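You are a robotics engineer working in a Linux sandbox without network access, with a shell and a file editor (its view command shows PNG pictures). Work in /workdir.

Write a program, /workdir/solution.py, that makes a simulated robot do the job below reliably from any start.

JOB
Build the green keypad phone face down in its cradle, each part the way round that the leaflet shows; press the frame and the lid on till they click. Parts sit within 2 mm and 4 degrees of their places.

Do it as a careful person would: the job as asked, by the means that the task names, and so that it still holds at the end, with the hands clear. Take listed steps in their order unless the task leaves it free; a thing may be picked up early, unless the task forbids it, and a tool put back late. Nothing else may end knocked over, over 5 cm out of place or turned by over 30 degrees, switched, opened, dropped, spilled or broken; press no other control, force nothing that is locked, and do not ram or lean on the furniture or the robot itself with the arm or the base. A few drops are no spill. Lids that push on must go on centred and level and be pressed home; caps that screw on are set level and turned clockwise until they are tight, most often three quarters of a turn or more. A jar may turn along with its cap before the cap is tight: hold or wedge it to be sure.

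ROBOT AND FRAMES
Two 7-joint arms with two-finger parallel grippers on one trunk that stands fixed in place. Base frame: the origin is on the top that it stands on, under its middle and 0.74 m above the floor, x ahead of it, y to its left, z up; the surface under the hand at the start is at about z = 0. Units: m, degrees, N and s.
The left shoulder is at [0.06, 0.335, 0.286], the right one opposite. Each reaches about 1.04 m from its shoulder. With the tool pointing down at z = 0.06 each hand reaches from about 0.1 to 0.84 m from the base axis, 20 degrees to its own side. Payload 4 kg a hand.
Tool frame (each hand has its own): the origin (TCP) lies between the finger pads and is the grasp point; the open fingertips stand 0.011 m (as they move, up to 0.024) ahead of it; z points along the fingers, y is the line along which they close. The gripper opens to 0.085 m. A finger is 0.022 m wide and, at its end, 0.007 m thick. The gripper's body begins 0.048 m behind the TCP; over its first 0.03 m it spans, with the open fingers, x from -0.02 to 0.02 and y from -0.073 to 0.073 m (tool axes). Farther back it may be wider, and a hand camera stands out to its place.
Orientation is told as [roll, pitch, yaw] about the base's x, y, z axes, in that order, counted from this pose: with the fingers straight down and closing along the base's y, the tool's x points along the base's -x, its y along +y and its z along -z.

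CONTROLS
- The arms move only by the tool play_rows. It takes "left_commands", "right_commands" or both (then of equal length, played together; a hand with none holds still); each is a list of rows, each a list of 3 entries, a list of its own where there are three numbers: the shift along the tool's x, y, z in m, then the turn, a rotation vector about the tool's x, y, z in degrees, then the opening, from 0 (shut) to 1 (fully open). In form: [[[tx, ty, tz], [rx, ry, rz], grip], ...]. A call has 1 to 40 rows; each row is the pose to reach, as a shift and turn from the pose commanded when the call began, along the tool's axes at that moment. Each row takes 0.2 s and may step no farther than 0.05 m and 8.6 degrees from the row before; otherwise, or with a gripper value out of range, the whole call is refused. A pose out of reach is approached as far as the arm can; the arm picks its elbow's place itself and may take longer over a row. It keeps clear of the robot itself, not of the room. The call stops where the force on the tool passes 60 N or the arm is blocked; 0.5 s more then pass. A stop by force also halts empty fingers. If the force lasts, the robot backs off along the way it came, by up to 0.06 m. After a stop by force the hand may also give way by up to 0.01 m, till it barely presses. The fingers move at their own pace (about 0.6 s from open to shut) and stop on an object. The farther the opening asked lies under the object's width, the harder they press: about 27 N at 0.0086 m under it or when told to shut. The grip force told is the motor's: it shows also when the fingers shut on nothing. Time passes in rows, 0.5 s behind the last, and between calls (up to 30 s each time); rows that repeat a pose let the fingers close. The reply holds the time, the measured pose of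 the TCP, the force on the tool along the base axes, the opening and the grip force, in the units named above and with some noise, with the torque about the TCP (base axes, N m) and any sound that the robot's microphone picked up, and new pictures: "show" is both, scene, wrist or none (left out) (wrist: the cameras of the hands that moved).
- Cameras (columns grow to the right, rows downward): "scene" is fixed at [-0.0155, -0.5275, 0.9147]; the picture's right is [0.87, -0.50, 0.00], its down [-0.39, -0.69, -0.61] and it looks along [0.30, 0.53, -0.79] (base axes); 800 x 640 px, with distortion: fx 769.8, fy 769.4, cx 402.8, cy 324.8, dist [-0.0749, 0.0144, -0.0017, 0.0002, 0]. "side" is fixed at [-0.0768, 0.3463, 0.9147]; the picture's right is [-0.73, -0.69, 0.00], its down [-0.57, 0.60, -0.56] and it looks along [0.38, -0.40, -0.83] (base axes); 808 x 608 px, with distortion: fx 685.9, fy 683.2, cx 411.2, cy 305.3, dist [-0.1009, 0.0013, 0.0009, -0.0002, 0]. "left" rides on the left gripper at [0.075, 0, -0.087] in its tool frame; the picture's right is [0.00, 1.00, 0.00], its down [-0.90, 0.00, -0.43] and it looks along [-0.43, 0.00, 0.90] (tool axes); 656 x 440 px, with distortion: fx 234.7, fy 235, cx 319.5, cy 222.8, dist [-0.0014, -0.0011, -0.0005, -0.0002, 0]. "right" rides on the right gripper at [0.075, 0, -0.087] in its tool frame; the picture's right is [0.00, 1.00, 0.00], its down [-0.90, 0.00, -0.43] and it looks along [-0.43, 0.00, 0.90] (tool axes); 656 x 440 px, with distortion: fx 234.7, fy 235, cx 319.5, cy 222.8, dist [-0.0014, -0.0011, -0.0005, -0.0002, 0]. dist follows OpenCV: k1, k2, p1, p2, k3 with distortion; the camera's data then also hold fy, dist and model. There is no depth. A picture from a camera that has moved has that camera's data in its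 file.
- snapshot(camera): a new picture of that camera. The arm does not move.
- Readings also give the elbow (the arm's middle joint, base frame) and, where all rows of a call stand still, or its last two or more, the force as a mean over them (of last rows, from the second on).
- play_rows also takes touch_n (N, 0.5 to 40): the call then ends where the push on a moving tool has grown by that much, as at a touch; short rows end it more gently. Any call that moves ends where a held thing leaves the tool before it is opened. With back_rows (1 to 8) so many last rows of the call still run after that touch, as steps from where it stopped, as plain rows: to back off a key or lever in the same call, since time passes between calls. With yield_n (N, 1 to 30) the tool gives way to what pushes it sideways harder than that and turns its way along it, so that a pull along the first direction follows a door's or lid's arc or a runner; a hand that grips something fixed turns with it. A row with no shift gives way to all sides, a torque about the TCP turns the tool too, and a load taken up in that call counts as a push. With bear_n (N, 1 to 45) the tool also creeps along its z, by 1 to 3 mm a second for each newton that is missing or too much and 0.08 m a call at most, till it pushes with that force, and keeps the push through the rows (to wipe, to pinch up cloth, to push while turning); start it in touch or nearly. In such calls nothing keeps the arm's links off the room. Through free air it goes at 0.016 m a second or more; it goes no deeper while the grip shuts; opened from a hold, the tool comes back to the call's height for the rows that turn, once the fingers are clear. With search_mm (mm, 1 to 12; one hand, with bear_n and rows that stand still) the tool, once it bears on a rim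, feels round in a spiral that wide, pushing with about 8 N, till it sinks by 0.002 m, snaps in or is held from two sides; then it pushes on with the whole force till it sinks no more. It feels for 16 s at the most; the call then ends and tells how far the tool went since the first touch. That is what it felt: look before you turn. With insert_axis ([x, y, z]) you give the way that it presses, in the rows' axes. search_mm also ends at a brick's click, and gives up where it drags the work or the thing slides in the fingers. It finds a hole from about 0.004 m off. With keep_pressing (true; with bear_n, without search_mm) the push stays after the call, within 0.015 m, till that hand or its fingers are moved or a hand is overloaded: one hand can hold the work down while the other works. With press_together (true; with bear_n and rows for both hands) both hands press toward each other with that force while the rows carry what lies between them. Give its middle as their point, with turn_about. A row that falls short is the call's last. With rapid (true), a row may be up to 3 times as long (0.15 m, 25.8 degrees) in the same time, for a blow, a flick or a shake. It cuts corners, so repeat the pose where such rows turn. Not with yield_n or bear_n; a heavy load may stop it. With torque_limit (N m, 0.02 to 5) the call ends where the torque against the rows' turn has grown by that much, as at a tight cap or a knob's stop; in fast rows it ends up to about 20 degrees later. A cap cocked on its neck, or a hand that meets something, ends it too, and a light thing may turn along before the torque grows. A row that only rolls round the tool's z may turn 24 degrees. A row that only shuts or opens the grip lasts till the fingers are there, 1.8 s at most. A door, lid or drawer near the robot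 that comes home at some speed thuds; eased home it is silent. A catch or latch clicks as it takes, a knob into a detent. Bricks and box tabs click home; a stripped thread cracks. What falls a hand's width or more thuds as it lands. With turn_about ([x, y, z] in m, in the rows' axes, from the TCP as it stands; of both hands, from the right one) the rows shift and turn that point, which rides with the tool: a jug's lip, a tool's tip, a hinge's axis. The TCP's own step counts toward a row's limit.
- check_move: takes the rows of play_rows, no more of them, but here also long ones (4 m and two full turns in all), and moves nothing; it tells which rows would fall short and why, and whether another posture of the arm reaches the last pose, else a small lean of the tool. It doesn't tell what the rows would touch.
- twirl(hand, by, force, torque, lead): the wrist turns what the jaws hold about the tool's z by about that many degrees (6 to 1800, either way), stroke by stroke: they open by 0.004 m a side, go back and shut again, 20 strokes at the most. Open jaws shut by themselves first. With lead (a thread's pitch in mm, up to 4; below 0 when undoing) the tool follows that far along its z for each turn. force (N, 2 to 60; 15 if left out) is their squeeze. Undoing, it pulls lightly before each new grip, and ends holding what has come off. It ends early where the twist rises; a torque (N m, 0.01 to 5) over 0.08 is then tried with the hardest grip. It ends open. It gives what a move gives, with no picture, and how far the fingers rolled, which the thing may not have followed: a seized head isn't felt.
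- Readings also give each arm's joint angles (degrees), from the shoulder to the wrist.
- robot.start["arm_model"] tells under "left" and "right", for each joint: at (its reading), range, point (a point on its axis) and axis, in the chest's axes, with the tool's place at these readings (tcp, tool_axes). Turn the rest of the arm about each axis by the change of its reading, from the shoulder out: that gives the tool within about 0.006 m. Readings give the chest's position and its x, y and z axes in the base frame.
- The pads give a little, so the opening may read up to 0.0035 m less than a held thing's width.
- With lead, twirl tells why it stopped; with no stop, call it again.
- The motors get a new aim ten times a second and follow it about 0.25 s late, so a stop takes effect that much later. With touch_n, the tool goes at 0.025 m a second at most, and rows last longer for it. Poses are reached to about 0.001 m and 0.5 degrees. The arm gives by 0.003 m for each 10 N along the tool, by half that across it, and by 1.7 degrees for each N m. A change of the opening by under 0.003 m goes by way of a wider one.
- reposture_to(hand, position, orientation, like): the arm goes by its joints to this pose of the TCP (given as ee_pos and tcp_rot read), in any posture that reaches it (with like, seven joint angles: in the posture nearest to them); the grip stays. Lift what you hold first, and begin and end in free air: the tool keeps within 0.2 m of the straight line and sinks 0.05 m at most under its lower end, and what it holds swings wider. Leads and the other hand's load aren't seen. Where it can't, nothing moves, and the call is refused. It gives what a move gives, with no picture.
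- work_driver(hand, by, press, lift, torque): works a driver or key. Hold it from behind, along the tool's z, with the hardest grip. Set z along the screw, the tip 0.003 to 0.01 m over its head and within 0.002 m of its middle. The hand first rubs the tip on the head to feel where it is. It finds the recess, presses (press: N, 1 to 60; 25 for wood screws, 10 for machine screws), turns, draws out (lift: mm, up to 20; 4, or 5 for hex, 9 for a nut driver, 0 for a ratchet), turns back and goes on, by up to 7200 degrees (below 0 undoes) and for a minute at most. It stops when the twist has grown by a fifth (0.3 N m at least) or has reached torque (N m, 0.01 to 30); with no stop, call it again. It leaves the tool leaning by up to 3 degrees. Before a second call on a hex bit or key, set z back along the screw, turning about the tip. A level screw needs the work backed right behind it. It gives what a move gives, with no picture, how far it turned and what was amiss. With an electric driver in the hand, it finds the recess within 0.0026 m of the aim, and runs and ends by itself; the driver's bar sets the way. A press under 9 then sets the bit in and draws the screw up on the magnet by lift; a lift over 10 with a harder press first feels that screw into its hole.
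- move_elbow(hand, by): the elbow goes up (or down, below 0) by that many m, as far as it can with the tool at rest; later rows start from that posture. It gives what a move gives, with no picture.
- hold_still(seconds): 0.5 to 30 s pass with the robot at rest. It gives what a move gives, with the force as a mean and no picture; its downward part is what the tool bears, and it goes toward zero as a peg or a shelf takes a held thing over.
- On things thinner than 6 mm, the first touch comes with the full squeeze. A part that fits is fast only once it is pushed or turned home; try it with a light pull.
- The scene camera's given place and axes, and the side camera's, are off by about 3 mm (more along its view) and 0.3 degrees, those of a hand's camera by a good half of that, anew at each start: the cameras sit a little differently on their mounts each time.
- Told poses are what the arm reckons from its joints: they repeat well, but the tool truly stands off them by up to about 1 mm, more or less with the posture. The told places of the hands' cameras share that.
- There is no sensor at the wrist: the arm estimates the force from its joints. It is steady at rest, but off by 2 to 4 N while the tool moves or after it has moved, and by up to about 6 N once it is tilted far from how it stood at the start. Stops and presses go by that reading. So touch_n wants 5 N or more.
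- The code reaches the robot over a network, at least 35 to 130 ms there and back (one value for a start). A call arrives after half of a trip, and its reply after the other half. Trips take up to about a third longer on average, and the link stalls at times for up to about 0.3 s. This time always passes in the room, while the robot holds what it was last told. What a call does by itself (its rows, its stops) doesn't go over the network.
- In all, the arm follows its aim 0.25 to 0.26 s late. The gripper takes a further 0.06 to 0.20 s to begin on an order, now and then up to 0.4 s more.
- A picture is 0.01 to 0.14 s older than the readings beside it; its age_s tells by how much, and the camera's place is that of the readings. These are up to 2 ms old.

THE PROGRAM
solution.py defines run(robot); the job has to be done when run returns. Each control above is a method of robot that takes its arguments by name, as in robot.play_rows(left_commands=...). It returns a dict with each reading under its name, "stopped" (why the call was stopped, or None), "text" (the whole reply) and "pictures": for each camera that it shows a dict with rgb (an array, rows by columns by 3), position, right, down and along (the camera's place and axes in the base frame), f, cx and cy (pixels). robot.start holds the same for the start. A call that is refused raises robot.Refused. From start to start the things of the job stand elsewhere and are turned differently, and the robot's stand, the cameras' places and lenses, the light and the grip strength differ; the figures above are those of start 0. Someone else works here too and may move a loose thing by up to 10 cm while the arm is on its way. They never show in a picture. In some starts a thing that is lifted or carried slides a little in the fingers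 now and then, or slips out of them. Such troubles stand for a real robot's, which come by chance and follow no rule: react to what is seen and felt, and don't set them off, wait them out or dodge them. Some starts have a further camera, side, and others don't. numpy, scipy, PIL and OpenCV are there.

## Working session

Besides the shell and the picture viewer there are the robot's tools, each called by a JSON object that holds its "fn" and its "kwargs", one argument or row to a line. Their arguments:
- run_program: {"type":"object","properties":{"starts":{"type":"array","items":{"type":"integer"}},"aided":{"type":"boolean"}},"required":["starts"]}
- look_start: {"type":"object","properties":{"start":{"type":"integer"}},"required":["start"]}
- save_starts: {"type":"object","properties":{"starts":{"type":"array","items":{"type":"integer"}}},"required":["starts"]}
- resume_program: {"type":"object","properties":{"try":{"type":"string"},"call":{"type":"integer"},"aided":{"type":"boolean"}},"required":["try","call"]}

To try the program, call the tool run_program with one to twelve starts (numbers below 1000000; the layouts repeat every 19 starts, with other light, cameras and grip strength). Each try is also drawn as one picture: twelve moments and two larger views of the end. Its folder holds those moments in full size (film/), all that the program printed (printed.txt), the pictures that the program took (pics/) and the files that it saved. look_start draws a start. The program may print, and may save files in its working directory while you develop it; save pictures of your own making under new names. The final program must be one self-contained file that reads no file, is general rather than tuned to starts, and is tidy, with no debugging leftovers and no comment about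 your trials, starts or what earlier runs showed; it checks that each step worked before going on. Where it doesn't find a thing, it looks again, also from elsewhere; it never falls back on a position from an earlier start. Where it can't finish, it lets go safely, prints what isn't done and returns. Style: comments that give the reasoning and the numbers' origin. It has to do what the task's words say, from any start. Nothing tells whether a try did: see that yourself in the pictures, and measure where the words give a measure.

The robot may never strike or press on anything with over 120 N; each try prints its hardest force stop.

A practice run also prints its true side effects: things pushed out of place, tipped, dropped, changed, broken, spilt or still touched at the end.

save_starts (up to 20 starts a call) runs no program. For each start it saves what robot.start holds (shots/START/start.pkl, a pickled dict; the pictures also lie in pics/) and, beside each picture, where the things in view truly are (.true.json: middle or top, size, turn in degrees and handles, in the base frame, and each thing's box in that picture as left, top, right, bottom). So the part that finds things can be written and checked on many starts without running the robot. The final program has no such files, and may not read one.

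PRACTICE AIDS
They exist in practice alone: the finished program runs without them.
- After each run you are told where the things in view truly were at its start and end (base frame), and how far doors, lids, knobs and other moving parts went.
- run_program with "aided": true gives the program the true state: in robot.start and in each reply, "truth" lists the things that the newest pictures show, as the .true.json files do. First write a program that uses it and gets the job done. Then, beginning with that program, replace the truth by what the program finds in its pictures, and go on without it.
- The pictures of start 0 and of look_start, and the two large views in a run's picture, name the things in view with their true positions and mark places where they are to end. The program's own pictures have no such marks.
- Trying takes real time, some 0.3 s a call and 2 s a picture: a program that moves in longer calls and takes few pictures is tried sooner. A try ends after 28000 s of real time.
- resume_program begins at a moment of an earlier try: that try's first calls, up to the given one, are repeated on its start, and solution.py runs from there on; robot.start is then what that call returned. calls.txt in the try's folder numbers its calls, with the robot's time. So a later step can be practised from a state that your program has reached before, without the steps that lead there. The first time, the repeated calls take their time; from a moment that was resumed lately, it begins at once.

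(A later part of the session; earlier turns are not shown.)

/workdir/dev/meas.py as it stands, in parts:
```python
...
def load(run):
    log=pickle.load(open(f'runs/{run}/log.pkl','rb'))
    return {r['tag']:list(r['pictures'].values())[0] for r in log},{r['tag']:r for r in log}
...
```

```bash
cd /workdir; cat runs/006_start12/printed.txt | cut -c1-300
```

```text
survey-170 right [ 330. -170.  200.] [-0.1, -0.1, -89.8] [39.8, 8.9, 10.6, 118.9, -2.0, 52.5, 62.0] model twist [-59, -47, -25] 8.4
survey-420 right [ 330. -421.  201.] [-0.1, 0.0, -90.0] [8.0, 5.0, 29.1, 123.9, -3.1, 51.8, 112.9] model twist [-108, -95, -73] 11.0
survey290 left [329. 291. 200.] [0.0, 0.2, 90.1] [11.3, 3.4, 3.6, 125.1, -0.5, 51.4, 82.6] model twist [81, 69, 46] 19.6
survey60 left [329.  60. 200.] [-0.1, 0.0, 89.9] [38.9, 17.3, -7.6, 107.5, 2.8, 55.3, 42.3] model twist [44, 33, 14] 22.1
plan front shell ('left', 0, 180, 46.44223720650882)
plan earpiece ('left', 10, 180, 0.6416260405960799)
plan small display ('left', 0, 180, 24.17815781891275)
plan rubber keypad ('right', 0, 180, 53.68210387078116)
plan logic board ('left', 0, 180, np.float64(65.84749601773383))
plan middle frame ('right', -30, 180, 0.2779627042491768)
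plan vibration motor ('right', 30, 0, 10.910846488006612)
plan square camera ('right', 20, 0, 15.952532421139097)
plan round loudspeaker ('left', 0, 180, 19.19653510719685)
plan slim battery ('left', 0, 180, 36.290827349361535)
plan battery lid ('right', 0, 180, 10.931025368774442)
cradle0 left [ 274. -119.   75.] [0.0, -0.2, 90.0] [59.6, 41.1, -7.5, 93.6, 6.9, 45.9, 19.8] model twist [25, 14, -5] 24.9
cradle1 left [ 274. -119.   75.] [0.0, 0.0, 180.0] [75.4, 41.2, 17.6, 94.5, -15.9, 46.8, -50.9] model twist [-65, -76, -95] 28.3
cradle2 left [ 274. -120.   75.] [-0.2, -0.1, -134.7] [82.2, 43.0, 29.1, 94.5, -26.0, 49.6, -87.7] model twist [-110, -121, -140] 30.5
cradle3 left [ 275. -120.   75.] [-0.3, -0.1, -134.8] [82.2, 43.0, 29.1, 94.5, -26.0, 49.6, -87.6] model twist [-110, -121, -140] 32.4
front shell left [267. 134.  76.] [-0.1, -0.2, -167.0] [58.1, 23.0, 19.1, 134.6, -17.9, 24.9, -37.0] model twist [-57, -80, -111] 36.7
earpiece left [ 176. -311.   73.] [-0.3, -9.9, 173.1] [79.1, 62.4, 11.1, 47.0, -19.4, 76.2, -61.1] model twist [-66, -70, -79] 40.5
small display left [165.  14.  74.] [0.0, -0.2, -167.2] [85.9, 27.1, 19.4, 126.5, -18.5, 29.0, -65.0] model twist [-84, -104, -133] 43.6
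logic board left [287.  42.  74.] [-0.1, -0.2, -167.2] [66.2, 30.0, 20.0, 120.2, -18.7, 32.9, -45.5] model twist [-65, -82, -109] 45.5
round loudspeaker left [ 211. -314.   75.] [-0.2, 0.0, 173.0] [82.3, 61.0, 15.6, 49.5, -14.3, 71.2, -62.9] model twist [-70, -75, -84] 48.8
slim battery left [ 193. -250.   75.] [0.0, 0.0, 173.0] [85.2, 51.6, 16.5, 71.0, -14.9, 59.5, -60.1] model twist [-70, -78, -91] 50.3
cradle0 right [ 274. -119.   75.] [-0.1, 0.1, -89.9] [48.0, 23.8, 4.9, 131.7, -5.2, 24.6, 51.3] model twist [-45, -23, 8] 63.0
cradle1 right [ 274. -119.   76.] [-0.3, 0.0, -179.9] [67.9, 25.5, 30.9, 132.7, -28.8, 27.8, -13.5] model twist [44, 67, 98] 66.5
cradle2 right [ 275. -120.   76.] [-0.1, -0.2, 135.0] [77.3, 28.5, 44.4, 132.8, -39.3, 32.1, -46.9] model twist [89, 112, 142] 68.7
cradle3 right [ 275. -119.   76.] [-0.1, -0.2, 135.1] [77.3, 28.5, 44.3, 132.8, -39.3, 32.1, -46.8] model twist [89, 112, 142] 70.5
rubber keypad right [145. 105.  74.] [-0.1, 0.0, -167.0] [99.0, 38.0, 30.2, 106.2, -27.1, 43.0, -40.9] model twist [66, 80, 102] 74.7
TROUBLE right arm stopped on its way: the hand did not reach its pose [43.4, -3.1, 0.9, 145.1, -25.1, 9.0, 31.3] [ 104.68055312 -475.83226663   59.36344802] [284.6 -94.5 190.8]
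vibration motor right [ 187. -368.   68.] [-0.3, 30.0, -7.4] [-49.9, 47.1, -55.3, 134.9, 38.2, 55.9, 134.0] model twist [179, -166, -141] 89.5
square camera right [ 224. -372.   72.] [-0.1, 20.5, -7.1] [-51.9, 41.2, -57.3, 135.6, 40.2, 50.4, 134.4] model twist [179, -165, -139] 91.0
battery lid right [ 283. -457.   66.] [0.3, 0.0, 116.1] [-159.1, -55.8, -91.3, 138.2, -66.2, 64.2, 47.5] model twist [36, 66, 98] 101.2
```

```bash
cd /workdir; ls -la . src dev runs; cat src/10_head.py; cat src/40_arm.py
```

```text
.:
total 52
drwxr-xr-x  9 agent agent  4096 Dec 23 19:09 .
drwxr-xr-x 22 root  root   4096 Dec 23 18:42 ..
drwxr-xr-x  2 agent agent  4096 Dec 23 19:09 dev
drwxr-xr-x  2 agent agent  4096 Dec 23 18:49 out
drwxr-xr-x  2 agent agent  4096 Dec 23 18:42 pics
drwxr-xr-x  7 agent agent  4096 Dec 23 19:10 runs
drwxr-xr-x 21 agent agent  4096 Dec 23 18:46 shots
-rw-r--r--  1 agent agent 12868 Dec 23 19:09 solution.py
drwxr-xr-x  2 agent agent  4096 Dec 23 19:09 src
drwxr-xr-x  3 agent agent  4096 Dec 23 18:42 start0

dev:
total 40
drwxr-xr-x 2 agent agent 4096 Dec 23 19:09 .
drwxr-xr-x 9 agent agent 4096 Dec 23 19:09 ..
-rw-r--r-- 1 agent agent 1256 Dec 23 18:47 base.py
-rw-r--r-- 1 agent agent 2204 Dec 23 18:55 cal1.py
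-rw-r--r-- 1 agent agent 2791 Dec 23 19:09 collect.py
-rw-r--r-- 1 agent agent 2661 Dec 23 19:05 kin0.py
-rw-r--r-- 1 agent agent 2437 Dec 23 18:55 meas.py
-rw-r--r-- 1 agent agent  664 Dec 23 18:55 v1.py
-rw-r--r-- 1 agent agent  754 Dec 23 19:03 v2.py
-rw-r--r-- 1 agent agent  408 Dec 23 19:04 v3.py

runs:
total 28
drwxr-xr-x 7 agent agent 4096 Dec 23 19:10 .
drwxr-xr-x 9 agent agent 4096 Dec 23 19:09 ..
drwxr-xr-x 4 agent agent 4096 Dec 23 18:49 002_start0
drwxr-xr-x 4 agent agent 4096 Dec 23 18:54 003_start0
drwxr-xr-x 4 agent agent 4096 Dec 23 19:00 004_start0
drwxr-xr-x 4 agent agent 4096 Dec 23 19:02 005_start0
drwxr-xr-x 4 agent agent 4096 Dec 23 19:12 006_start12

src:
total 24
drwxr-xr-x 2 agent agent 4096 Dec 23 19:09 .
drwxr-xr-x 9 agent agent 4096 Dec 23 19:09 ..
-rw-r--r-- 1 agent agent 1189 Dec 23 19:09 10_head.py
-rw-r--r-- 1 agent agent 8888 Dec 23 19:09 40_arm.py
import itertools

import cv2
import numpy as np
from scipy.spatial.transform import Rotation


# ------------------------------------------------------------------ poses

def shift(x=0.0, y=0.0, z=0.0):
    pose = np.eye(4)
    pose[:3, 3] = x, y, z
    return pose


def turn(x=0.0, y=0.0, z=0.0):
    """The pose that turns by this rotation vector."""
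    pose = np.eye(4)
    pose[:3, :3] = Rotation.from_rotvec([x, y, z], degrees=True).as_matrix()
    return pose


def rotvec(pose):
    return Rotation.from_matrix(pose[:3, :3]).as_rotvec(degrees=True)


def apply(pose, points):
    return np.asarray(points, float) @ pose[:3, :3].T + pose[:3, 3]


def between(a, b):
    """Pose b as seen from pose a."""
    return np.linalg.inv(a) @ b


def heading(pose):
    """Direction of a pose's x axis in the table plane (its y axis is read: that stays level when a tool leans)."""
    return np.degrees(np.arctan2(-pose[0, 1], pose[1, 1]))


def wrap(angle, period=360.0):
    return (angle + period / 2) % period - period / 2


def norm(vector):
    return float(np.linalg.norm(vector))


class Trouble(Exception):
    """A step did not work out; the text says what was seen or felt."""


# ------------------------------------------------------------------ the arms

DOWN = turn(y=180)               # the tool with its fingers straight down
FULL_OPENING = 85.0
PAD_HALF_WIDTH = 11.0
UPPER_ARM, FOREARM, WRIST_TO_TCP = 421.0, 314.0, 310.0   # distances between the joints of arm_model
SHOULDER = {"left": np.array([60.0, 335.0, 286.0]), "right": np.array([60.0, -335.0, 286.0])}
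OUTWARD = {"left": 1.0, "right": -1.0}

# Balls (x, y, z, radius; tool frame) that cover fingers, knuckles, body, wrist and cameras.
HAND_BALLS = np.array([
    [0, 30, 5, 16], [0, -30, 5, 16], [0, 38, -22, 22], [0, -38, -22, 22], [0, 45, -60, 28], [0, -45, -60, 28],
    [0, 0, -95, 45], [0, 0, -145, 45], [0, 0, -200, 46], [0, 0, -255, 46], [0, 0, -310, 50],
    [78, 0, -98, 30], [55, 25, -170, 30], [55, -25, -170, 30], [-50, 0, -120, 28]], float)
# Capsules (end, end, radius) round the two arm bases and the trunk's foot, plate and pole.
ROBOT_BODY = [((60, 332, 0), (60, 332, 290), 52), ((60, -332, 0), (60, -332, 290), 52), ((0, 0, 0), (0, 0, 20), 52),
              ((-90, 0, 95), (50, 0, 95), 35), ((0, 0, 100), (-170, 0, 900), 20)]


def tip_reach(opening):
    """How far the fingertips stand ahead of the TCP: they swing on 57 mm links (fitted to touches on a plate)."""
    return 24.4 - 57.15 + np.sqrt(57.15 ** 2 - (opening / 2 - 5.5) ** 2)


def posture(side, pose, swivel):
    """Span from shoulder to wrist, bend and twist of the wrist, and balls that cover hand and forearm.

    swivel is how far the elbow leans outward from its highest place."""
    wrist = apply(pose, [0, 0, -WRIST_TO_TCP])
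    span = norm(wrist - SHOULDER[side])
    along = (wrist - SHOULDER[side]) / span
    foot = np.clip((UPPER_ARM ** 2 - FOREARM ** 2 + span ** 2) / (2 * span), 0, UPPER_ARM - 1)
    up = np.array([0, 0, 1.0]) - along * along[2]
    up /= norm(up)
    lean = np.radians(swivel)
    off_line = up * np.cos(lean) + np.cross(up, along) * OUTWARD[side] * np.sin(lean)
    elbow = SHOULDER[side] + foot * along + np.sqrt(UPPER_ARM ** 2 - foot ** 2) * off_line
    forearm = (wrist - elbow) / norm(wrist - elbow)
    tool_y, tool_z = pose[:3, 1], pose[:3, 2]
    hinge = np.cross(tool_z, forearm)
    bend = np.degrees(np.arctan2(norm(hinge), forearm @ tool_z))
    twist = np.degrees(np.arctan2(np.cross(hinge, tool_y) @ tool_z, hinge @ tool_y))
    centres = np.vstack([apply(pose, HAND_BALLS[:, :3]), np.linspace(elbow, wrist, 5)])
    return span, bend, twist, centres, np.r_[HAND_BALLS[:, 3], [48.0] * 5]


class Room:
    """What the arms must keep off: the robot's own body and the leaflet."""

    def __init__(self):
        # The leaflet's foot is the line x = a + b y. Until it is seen it is taken to stand close.
        self.leaflet_foot = (450.0, 0.0)

    def clearance(self, centres, radii):
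        gaps = []
        for start, end, radius in ROBOT_BODY:
            start, axis = np.array(start, float), np.subtract(end, start)
            share = np.clip((centres - start) @ axis / (axis @ axis), 0, 1)
            gaps.append(np.linalg.norm(centres - start - share[:, None] * axis, axis=1) - radius)
        # The leaflet's face leans back by 36 degrees.
        a, b = self.leaflet_foot
        gaps.append((a + b * centres[:, 1] - centres[:, 0]) * 0.81 + centres[:, 2] * 0.59)
        return float((np.array(gaps) - radii).min())

    def margin(self, side, pose, swivels=(10, 30)):
        """The least spare (mm or degrees) to any limit of the arm or to an obstacle; below 0 the pose is barred."""
        best = -np.inf
        for swivel in swivels:
            span, bend, twist, centres, radii = posture(side, pose, swivel)
            # The elbow's range of 2 to 145 degrees allows spans of 243 to 735 mm.
            best = max(best, min(span - 250, 724 - span, 2 * (110 - bend), 2 * (bend - 6), 2 * (165 - abs(twist)),
                                 self.clearance(centres, radii) - 5))
        return best


def straight(start, goal, step, turn_step=8.0, extra_turns=0):
    """Poses from start to goal: a straight line, the heading turning evenly (by extra full turns if asked)."""
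    swing = wrap(heading(goal) - heading(start))
    rest = rotvec(between(turn(z=swing) @ start, goal))
    swing += 360 * extra_turns
    way = goal[:3, 3] - start[:3, 3]
    count = int(np.ceil(max(1, norm(way) / step, (abs(swing) + norm(rest)) / turn_step)))
    poses = []
    for share in np.arange(1, count + 1) / count:
        pose = turn(z=swing * share) @ start @ turn(*(rest * share))
        pose[:3, 3] = start[:3, 3] + way * share
        poses.append(pose)
    return poses


class Arm:
    def __init__(self, robot, side, room):
        self.robot, self.side, self.room = robot, side, room
        self.mount = np.eye(4)       # the camera's true place on the hand, seen from its told one
        self.calibrated = False
        self.opening = FULL_OPENING  # as asked
        self.read(robot.start)
        self.aim = self.pose.copy()  # the commanded pose, from which rows count

    def read(self, reply):
        roll, pitch, yaw = reply[self.side + "_tcp_rot"]
        place = shift(*np.multiply(reply[self.side + "_ee_pos"], 1000))
        self.pose = place @ turn(z=yaw) @ turn(y=pitch) @ turn(x=roll) @ DOWN
        self.width = reply[self.side + "_gripper_width"] * 1000
        self.squeeze = reply[self.side + "_finger_force"]
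        self.force = np.array(reply[self.side + "_force"])
        self.twist = reply[self.side + "_joint angles"][6] * OUTWARD[self.side]
        self.elbow = np.multiply(reply[self.side + "_elbow"], 1000)
        self.reply = reply

    def play(self, poses, **options):
        """Go through the poses; returns why the arm stopped early, or None."""
        # 18 rows keep a call's turn under 180 degrees, where a rotation vector would flip.
        for first in range(0, len(poses), 18):
            part = poses[first:first + 18]
            steps = [between(self.aim, pose) for pose in part]
            grip = float(np.clip(self.opening / FULL_OPENING, 0, 1))
            rows = [[(step[:3, 3] / 1000).tolist(), rotvec(step).tolist(), grip] for step in steps]
            self.read(self.robot.play_rows(**{self.side + "_commands": rows}, show="none", **options))
            miss = between(part[-1], self.pose)
            stopped = self.reply["stopped"]
            if not stopped and (norm(miss[:3, 3]) > 4 or norm(rotvec(miss)) > 2.5):
                stopped = "the hand did not reach its pose"
            self.aim = self.pose.copy() if stopped else part[-1]
            if stopped:
                return stopped
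        return None

    def move(self, goal, step=30.0, **options):
        return self.play(straight(self.aim, goal, step), **options)

    def set_opening(self, opening):
        self.opening = opening
        return self.play([self.aim] * 3)

    def route(self, goal, height):
        """The clearest of a few ways to the goal that cross at this height (of the TCP) or above it."""
        def raised(pose, z):
            return shift(z=max(0.0, z - pose[2, 3])) @ pose

        def at(pose, x, y):
            return shift(x - pose[0, 3], y - pose[1, 3]) @ pose

        best, best_margin = None, -np.inf
        hub = 310.0, 40.0 * OUTWARD[self.side]   # open space in front of the trunk, where the hand can turn
        ends = min(self.room.margin(self.side, self.aim), self.room.margin(self.side, goal), 10)
        for level, by_hub in itertools.product((height, max(height, 190.0)), (False, True)):
            first, last = raised(self.aim, level), raised(goal, level)
            stops = [first, at(first, *hub), at(last, *hub), last] if by_hub else [first, last]
            stops = [self.aim] + stops + [goal]
            ways = []
            for extra in (0, 1, -1):
                legs = [straight(a, b, 35.0, extra_turns=extra * (index == len(stops) // 2 - 1))
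                        for index, (a, b) in enumerate(zip(stops, stops[1:]))]
                poses = [pose for leg in legs for pose in leg]
                twists = np.unwrap([self.twist] + [posture(self.side, pose, 20)[2] for pose in poses], period=360)
                ways.append((abs(twists[-1]), poses))
            # The last joint cannot pass +-175 degrees, so only one sense of turning ends inside its range.
            poses = min(ways, key=lambda way: way[0])[1]
            margin = min(self.room.margin(self.side, pose) for pose in poses)
            if margin > best_margin:
                best, best_margin = poses, margin
            if margin >= ends - 3:
                break
        return best

    def travel(self, goal, height):
        stopped = self.play(self.route(goal, height))
        if stopped:
            raise Trouble(f"{self.side} arm stopped on its way: {stopped}")

    def picture(self):
        return self.robot.snapshot(camera=self.side)["pictures"][self.side]
```

```bash
cd /workdir; cat dev/collect.py; cat dev/meas.py; cat dev/kin0.py | head -40
```

```text
import pickle, time
NAMES=['front shell','earpiece','small display','rubber keypad','logic board','middle frame','vibration motor','square camera','round loudspeaker','slim battery','battery lid']
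def run(robot):
    room=Room(); arms={s:Arm(robot,s,room) for s in ('left','right')}
    T={}; log=[]
    def upd(r):
        for t in r.get('truth',[]): T[t['name']]=t
    upd(robot.start)
    def shot(a,tag):
        r=robot.snapshot(camera=a.side); upd(r)
        log.append(dict(tag=tag,side=a.side,pic=r['pictures'][a.side],pose=a.pose.copy(),w=a.width,truth=dict(T)))
        print(tag,a.side,a.pose[:3,3].round(0),a.reply[a.side+'_tcp_rot'],a.reply[a.side+'_joint angles'],'model twist',[round(posture(a.side,a.pose,s)[2]) for s in (0,10,30)],a.reply['t'])
    def park(a):
        o=OUTWARD[a.side]; a.travel(shift(250,600*o,230)@turn(z=180+50*o)@DOWN,200)
    def go(a,P,h):
        try: a.travel(P,h); return True
        except Trouble as e: print('TROUBLE',e,a.reply[a.side+'_joint angles'],P[:3,3],a.pose[:3,3]); return False
    L,R=arms['left'],arms['right']
    for y in (-170,-420): go(R,shift(330,y,200)@turn(z=-90)@DOWN,200); shot(R,f'survey{y}')
    park(R)
    for y in (290,60): go(L,shift(330,y,200)@turn(z=90)@DOWN,200); shot(L,f'survey{y}')
    lf=T['keypad phone leaflet']; b=-np.tan(np.radians(lf['yaw']+90)); room.leaflet_foot=(lf['centre'][0]*1000-97-b*lf['centre'][1]*1000,b)
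    cr=(np.array(T['front parts board']['centre'])+T['rear parts board']['centre'])*500+[25,0,0]
    plans={'left':[],'right':[]}
    for n in NAMES:
        t=T[n]; P=shift(*(np.array(t['centre'])*1000))@turn(z=t['yaw']+90); c=[]
        for side in arms:
            for tilt in (0,10,-10,20,-20,30,-30,40,-40):
                for flip in (180,0):
                    G=P@turn(y=tilt)@turn(z=flip)@DOWN@shift(z=-22); K=G@shift(z=-35)
                    m=min(room.margin(side,G),room.margin(side,K))
                    under=G[2,0]<-0.1
                    if m>0: c.append((abs(tilt)*2+15*under-min(m,30)*0.5,side,tilt,flip,m,G,K))
        if not c: print('NO PLAN',n); continue
        b=min(c,key=lambda x:x[0]); print('plan',n,b[1:5]); plans[b[1]].append((n,b[5],b[6]))
    for side in ('left','right'):
        a=arms[side]; o=OUTWARD[side]
        for i,yaw in enumerate((90*o,180,225*o)):
            go(a,shift(cr[0],cr[1],75)@turn(z=yaw)@DOWN,75); shot(a,f'cradle{i}')
        a.set_opening(25); shot(a,'cradle3'); a.set_opening(85)
        for n,G,K in plans[side]:
            if go(a,K,80):
                shot(a,n)
                d=between(a.aim,G); r=robot.check_move(**{side+'_commands':[[(d[:3,3]/1000).tolist(),rotvec(d).tolist(),0.8]]})
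                if 'would' in r['text']: print('CHECK',r['text'])
        park(a)
    pickle.dump(log,open('log.pkl','wb'))
import numpy as np, cv2, pickle
from scipy.spatial.transform import Rotation as Rot
from scipy.optimize import least_squares
class Cam:
    def __init__(s,pic,corr=np.zeros(6)):
        s.pic=pic; s.rgb=pic['rgb']
        A=np.array([pic['right'],pic['down'],pic['along']],float).T
        u,_,vt=np.linalg.svd(A); s.R0=u@vt; s.c0=np.array(pic['position'],float)*1000
        s.fx=pic['f']; s.fy=pic.get('fy',s.fx); s.cx=pic['cx']; s.cy=pic['cy']; s.d=np.array(pic.get('dist',np.zeros(5)),float)
        s.set(corr)
    def set(s,corr):
        s.corr=np.array(corr,float)
        s.R=s.R0@Rot.from_rotvec(s.corr[3:],degrees=True).as_matrix(); s.c=s.c0+s.R0@s.corr[:3]; return s
    def proj(s,P):
        q=(np.asarray(P,float)-s.c)@s.R; z=np.maximum(q[...,2],1e-3); x=q[...,0]/z; y=q[...,1]/z
        r2=np.minimum(x*x+y*y,4); k1,k2,p1,p2,k3=s.d; g=1+r2*(k1+r2*(k2+r2*k3))
        xd=x*g+2*p1*x*y+p2*(r2+2*x*x); yd=y*g+p1*(r2+2*y*y)+2*p2*x*y
        return np.stack([xd*s.fx+s.cx,yd*s.fy+s.cy],-1)
    def ray(s,uv):
        uv=np.asarray(uv,float); K=np.array([[s.fx,0,s.cx],[0,s.fy,s.cy],[0,0,1]])
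        n=cv2.undistortPoints(uv.reshape(-1,1,2),K,s.d).reshape(uv.shape)
        return np.concatenate([n,np.ones(n.shape[:-1]+(1,))],-1)@s.R.T
    def hit(s,uv,z):
        d=s.ray(uv); return s.c+d*((z-s.c[2])/d[...,2])[...,None]
    def rect(s,o,ex,ey,xr,yr,res,interp=cv2.INTER_CUBIC):
        xs=np.arange(xr[0],xr[1]+1e-6,res); ys=np.arange(yr[0],yr[1]+1e-6,res)
        P=np.array(o)+xs[None,:,None]*np.array(ex)+ys[:,None,None]*np.array(ey)
        uv=s.proj(P).astype(np.float32)
        return cv2.remap(s.rgb,uv[...,0],uv[...,1],interp)
def load(run):
    log=pickle.load(open(f'runs/{run}/log.pkl','rb'))
    return {r['tag']:list(r['pictures'].values())[0] for r in log},{r['tag']:r for r in log}
def gam(a,g=0.7): return (255*(a/255.)**g).astype(np.uint8)
def grid(im,xr,yr,res,step=5,col=(255,255,0),flipy=False):
    im=im.copy(); ov=im.copy()
    for x in np.arange(np.ceil(xr[0]/step)*step,xr[1],step):
        i=int(round((x-xr[0])/res)); cv2.line(ov,(i,0),(i,im.shape[0]),col,1); cv2.putText(im,f'{x:g}',(i+1,10),0,0.35,(255,0,0),1)
    for y in np.arange(np.ceil(yr[0]/step)*step,yr[1],step):
        i=int(round((y-yr[0])/res)); cv2.line(ov,(0,i),(im.shape[1],i),col,1); cv2.putText(im,f'{y:g}',(0,i-1),0,0.35,(255,0,0),1)
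    return cv2.addWeighted(im,0.8,ov,0.2,0)
def save(fn,im): cv2.imwrite(fn,im[:,:,::-1])
import numpy as np, json, glob
from scipy.spatial.transform import Rotation as Rot
R0=np.diag([-1.,1.,-1.])
def rz(a): return Rot.from_euler('z',a,degrees=True).as_matrix()
def ry(a): return Rot.from_euler('y',a,degrees=True).as_matrix()
SH={'left':np.array([60,335,286.]),'right':np.array([60,-335,286.])}
HAND=np.array([[0,0,5,15],[0,35,-20,22],[0,-35,-20,22],[0,45,-60,28],[0,-45,-60,28],[0,0,-95,45],[0,0,-145,45],[0,0,-200,46],[0,0,-255,46],[0,0,-310,50],[78,0,-98,30],[55,25,-170,30],[55,-25,-170,30],[-50,0,-120,28]],float)
CAPS=[((60,332,0),(60,332,290),52),((60,-332,0),(60,-332,290),52),((0,0,0),(0,0,20),52),((-90,0,95),(50,0,95),35),((0,0,100),(-170,0,900),20)]
def posture(side,p,R,sw):
    S=SH[side]; W=p-310*R[:,2]; d=np.linalg.norm(W-S); n=(W-S)/d
    if not 243<d<733: return d,None,None,None
    a=(421**2-314**2+d*d)/(2*d); h=np.sqrt(421**2-a*a)
    up=np.array([0,0,1.])-n*n[2]; up/=np.linalg.norm(up); out=np.cross(up,n)*(1 if side=='left' else -1)
    E=S+a*n+h*(up*np.cos(np.radians(sw))+out*np.sin(np.radians(sw)))
    f=(W-E)/314; q6=np.degrees(np.arccos(np.clip(f@R[:,2],-1,1))); ax=-np.cross(f,R[:,2])
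    tw=np.degrees(np.arctan2(np.cross(ax,R[:,1])@R[:,2],ax@R[:,1]))
    pts=np.vstack([p+HAND[:,:3]@R.T,[E+(W-E)*t for t in (0,.25,.5,.75)]]); rad=np.r_[HAND[:,3],[48]*4]
    cl=1e9
    for A,B,r in CAPS:
        A=np.array(A,float);B=np.array(B,float); t=np.clip((pts-A)@(B-A)/((B-A)@(B-A)),0,1)
        cl=min(cl,(np.linalg.norm(pts-A-t[:,None]*(B-A),axis=1)-rad-r).min())
    return d,q6,tw,cl
def truth(s):
    T={}
    for f in glob.glob(f'shots/{s}/pics/*.true.json'):
        for t in json.load(open(f))['things']: T[t['name']]=t
    return T
if __name__=='__main__':
  for s in range(19):
    T=truth(s)
    for n in ['front shell','rubber keypad','small display','earpiece','logic board','round loudspeaker','square camera','vibration motor','slim battery','middle frame','battery lid']:
        t=T[n]; c=np.array(t['centre'])*1000; th=t['yaw']+90; res=[]
        for side in ('left','right'):
            best=None
            for tilt in (0,10,-10,20,-20,30,-30,40,-40):
              for flip in (180,0):
                R=rz(th)@ry(tilt)@rz(flip)@R0; p=c-R[:,2]*22
                d,q6,tw,cl=posture(side,p,R,10)
                if q6 is not None and 255<d<715 and q6<110 and abs(tw)<155 and cl>10:
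                    best=(side,tilt,flip,int(d),int(q6),int(tw),int(cl)); break
```

```bash
cd /workdir; cat runs/006_start12/printed.txt | cut -c1-220; ls runs/006_start12 runs/006_start12/pics; python3 - <<'E'
import pickle,cv2,numpy as np
log=pickle.load(open('runs/006_start12/log.pkl','rb'))
print([ (l['tag'],l['side']) for l in log])
ims=[]
for l in log:
    im=l['pic']['rgb'].copy(); cv2.putText(im,l['tag']+' '+l['side'],(5,20),0,0.7,(255,255,0),2); ims.append(im)
def sheet(ims,fn,c=3):
    while len(ims)%c: ims.append(np.zeros_like(ims[0]))
    cv2.imwrite(fn,np.vstack([np.hstack(ims[i:i+c]) for i in range(0,len(ims),c)])[:,:,::-1])
sheet(ims[:9],'out/a.png'); sheet(ims[9:18],'out/b.png'); sheet(ims[18:],'out/c.png')
E
```

```text
survey-170 right [ 330. -170.  200.] [-0.1, -0.1, -89.8] [39.8, 8.9, 10.6, 118.9, -2.0, 52.5, 62.0] model twist [-59, -47, -25] 8.4
survey-420 right [ 330. -421.  201.] [-0.1, 0.0, -90.0] [8.0, 5.0, 29.1, 123.9, -3.1, 51.8, 112.9] model twist [-108, -95, -73] 11.0
survey290 left [329. 291. 200.] [0.0, 0.2, 90.1] [11.3, 3.4, 3.6, 125.1, -0.5, 51.4, 82.6] model twist [81, 69, 46] 19.6
survey60 left [329.  60. 200.] [-0.1, 0.0, 89.9] [38.9, 17.3, -7.6, 107.5, 2.8, 55.3, 42.3] model twist [44, 33, 14] 22.1
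plan front shell ('left', 0, 180, 46.44223720650882)
plan earpiece ('left', 10, 180, 0.6416260405960799)
plan small display ('left', 0, 180, 24.17815781891275)
plan rubber keypad ('right', 0, 180, 53.68210387078116)
plan logic board ('left', 0, 180, np.float64(65.84749601773383))
plan middle frame ('right', -30, 180, 0.2779627042491768)
plan vibration motor ('right', 30, 0, 10.910846488006612)
plan square camera ('right', 20, 0, 15.952532421139097)
plan round loudspeaker ('left', 0, 180, 19.19653510719685)
plan slim battery ('left', 0, 180, 36.290827349361535)
plan battery lid ('right', 0, 180, 10.931025368774442)
cradle0 left [ 274. -119.   75.] [0.0, -0.2, 90.0] [59.6, 41.1, -7.5, 93.6, 6.9, 45.9, 19.8] model twist [25, 14, -5] 24.9
cradle1 left [ 274. -119.   75.] [0.0, 0.0, 180.0] [75.4, 41.2, 17.6, 94.5, -15.9, 46.8, -50.9] model twist [-65, -76, -95] 28.3
cradle2 left [ 274. -120.   75.] [-0.2, -0.1, -134.7] [82.2, 43.0, 29.1, 94.5, -26.0, 49.6, -87.7] model twist [-110, -121, -140] 30.5
cradle3 left [ 275. -120.   75.] [-0.3, -0.1, -134.8] [82.2, 43.0, 29.1, 94.5, -26.0, 49.6, -87.6] model twist [-110, -121, -140] 32.4
front shell left [267. 134.  76.] [-0.1, -0.2, -167.0] [58.1, 23.0, 19.1, 134.6, -17.9, 24.9, -37.0] model twist [-57, -80, -111] 36.7
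earpiece left [ 176. -311.   73.] [-0.3, -9.9, 173.1] [79.1, 62.4, 11.1, 47.0, -19.4, 76.2, -61.1] model twist [-66, -70, -79] 40.5
small display left [165.  14.  74.] [0.0, -0.2, -167.2] [85.9, 27.1, 19.4, 126.5, -18.5, 29.0, -65.0] model twist [-84, -104, -133] 43.6
logic board left [287.  42.  74.] [-0.1, -0.2, -167.2] [66.2, 30.0, 20.0, 120.2, -18.7, 32.9, -45.5] model twist [-65, -82, -109] 45.5
round loudspeaker left [ 211. -314.   75.] [-0.2, 0.0, 173.0] [82.3, 61.0, 15.6, 49.5, -14.3, 71.2, -62.9] model twist [-70, -75, -84] 48.8
slim battery left [ 193. -250.   75.] [0.0, 0.0, 173.0] [85.2, 51.6, 16.5, 71.0, -14.9, 59.5, -60.1] model twist [-70, -78, -91] 50.3
cradle0 right [ 274. -119.   75.] [-0.1, 0.1, -89.9] [48.0, 23.8, 4.9, 131.7, -5.2, 24.6, 51.3] model twist [-45, -23, 8] 63.0
cradle1 right [ 274. -119.   76.] [-0.3, 0.0, -179.9] [67.9, 25.5, 30.9, 132.7, -28.8, 27.8, -13.5] model twist [44, 67, 98] 66.5
cradle2 right [ 275. -120.   76.] [-0.1, -0.2, 135.0] [77.3, 28.5, 44.4, 132.8, -39.3, 32.1, -46.9] model twist [89, 112, 142] 68.7
cradle3 right [ 275. -119.   76.] [-0.1, -0.2, 135.1] [77.3, 28.5, 44.3, 132.8, -39.3, 32.1, -46.8] model twist [89, 112, 142] 70.5
rubber keypad right [145. 105.  74.] [-0.1, 0.0, -167.0] [99.0, 38.0, 30.2, 106.2, -27.1, 43.0, -40.9] model twist [66, 80, 102] 74.7
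TROUBLE right arm stopped on its way: the hand did not reach its pose [43.4, -3.1, 0.9, 145.1, -25.1, 9.0, 31.3] [ 104.68055312 -475.83226663   59.36344802] [284.6 -94.5 190.8]
vibration motor right [ 187. -368.   68.] [-0.3, 30.0, -7.4] [-49.9, 47.1, -55.3, 134.9, 38.2, 55.9, 134.0] model twist [179, -166, -141] 89.5
square camera right [ 224. -372.   72.] [-0.1, 20.5, -7.1] [-51.9, 41.2, -57.3, 135.6, 40.2, 50.4, 134.4] model twist [179, -165, -139] 91.0
battery lid right [ 283. -457.   66.] [0.3, 0.0, 116.1] [-159.1, -55.8, -91.3, 138.2, -66.2, 64.2, 47.5] model twist [36, 66, 98] 101.2
runs/006_start12:
calls.txt
film
film.png
log.pkl
pics
printed.txt
solution.py

runs/006_start12/pics:
000_left.json
000_left.png
000_right.json
000_right.png
000_scene.json
000_scene.png
000_side.json
000_side.png
004_right.json
004_right.png
006_right.json
006_right.png
011_left.json
011_left.png
014_left.json
014_left.png
016_left.json
016_left.png
019_left.json
019_left.png
021_left.json
021_left.png
023_left.json
023_left.png
027_left.json
027_left.png
031_left.json
031_left.png
034_left.json
034_left.png
038_left.json
038_left.png
041_left.json
041_left.png
044_left.json
044_left.png
052_right.json
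052_right.png
054_right.json
054_right.png
057_right.json
057_right.png
059_right.json
059_right.png
063_right.json
063_right.png
071_right.json
071_right.png
074_right.json
074_right.png
081_right.json
081_right.png
[('survey-170', 'right'), ('survey-420', 'right'), ('survey290', 'left'), ('survey60', 'left'), ('cradle0', 'left'), ('cradle1', 'left'), ('cradle2', 'left'), ('cradle3', 'left'), ('front shell', 'left'), ('earpiece', 'left'), ('small display', 'left'), ('logic board', 'left'), ('round loudspeaker', 'left'), ('slim battery', 'left'), ('cradle0', 'right'), ('cradle1', 'right'), ('cradle2', 'right'), ('cradle3', 'right'), ('rubber keypad', 'right'), ('vibration motor', 'right'), ('square camera', 'right'), ('battery lid', 'right')]
```

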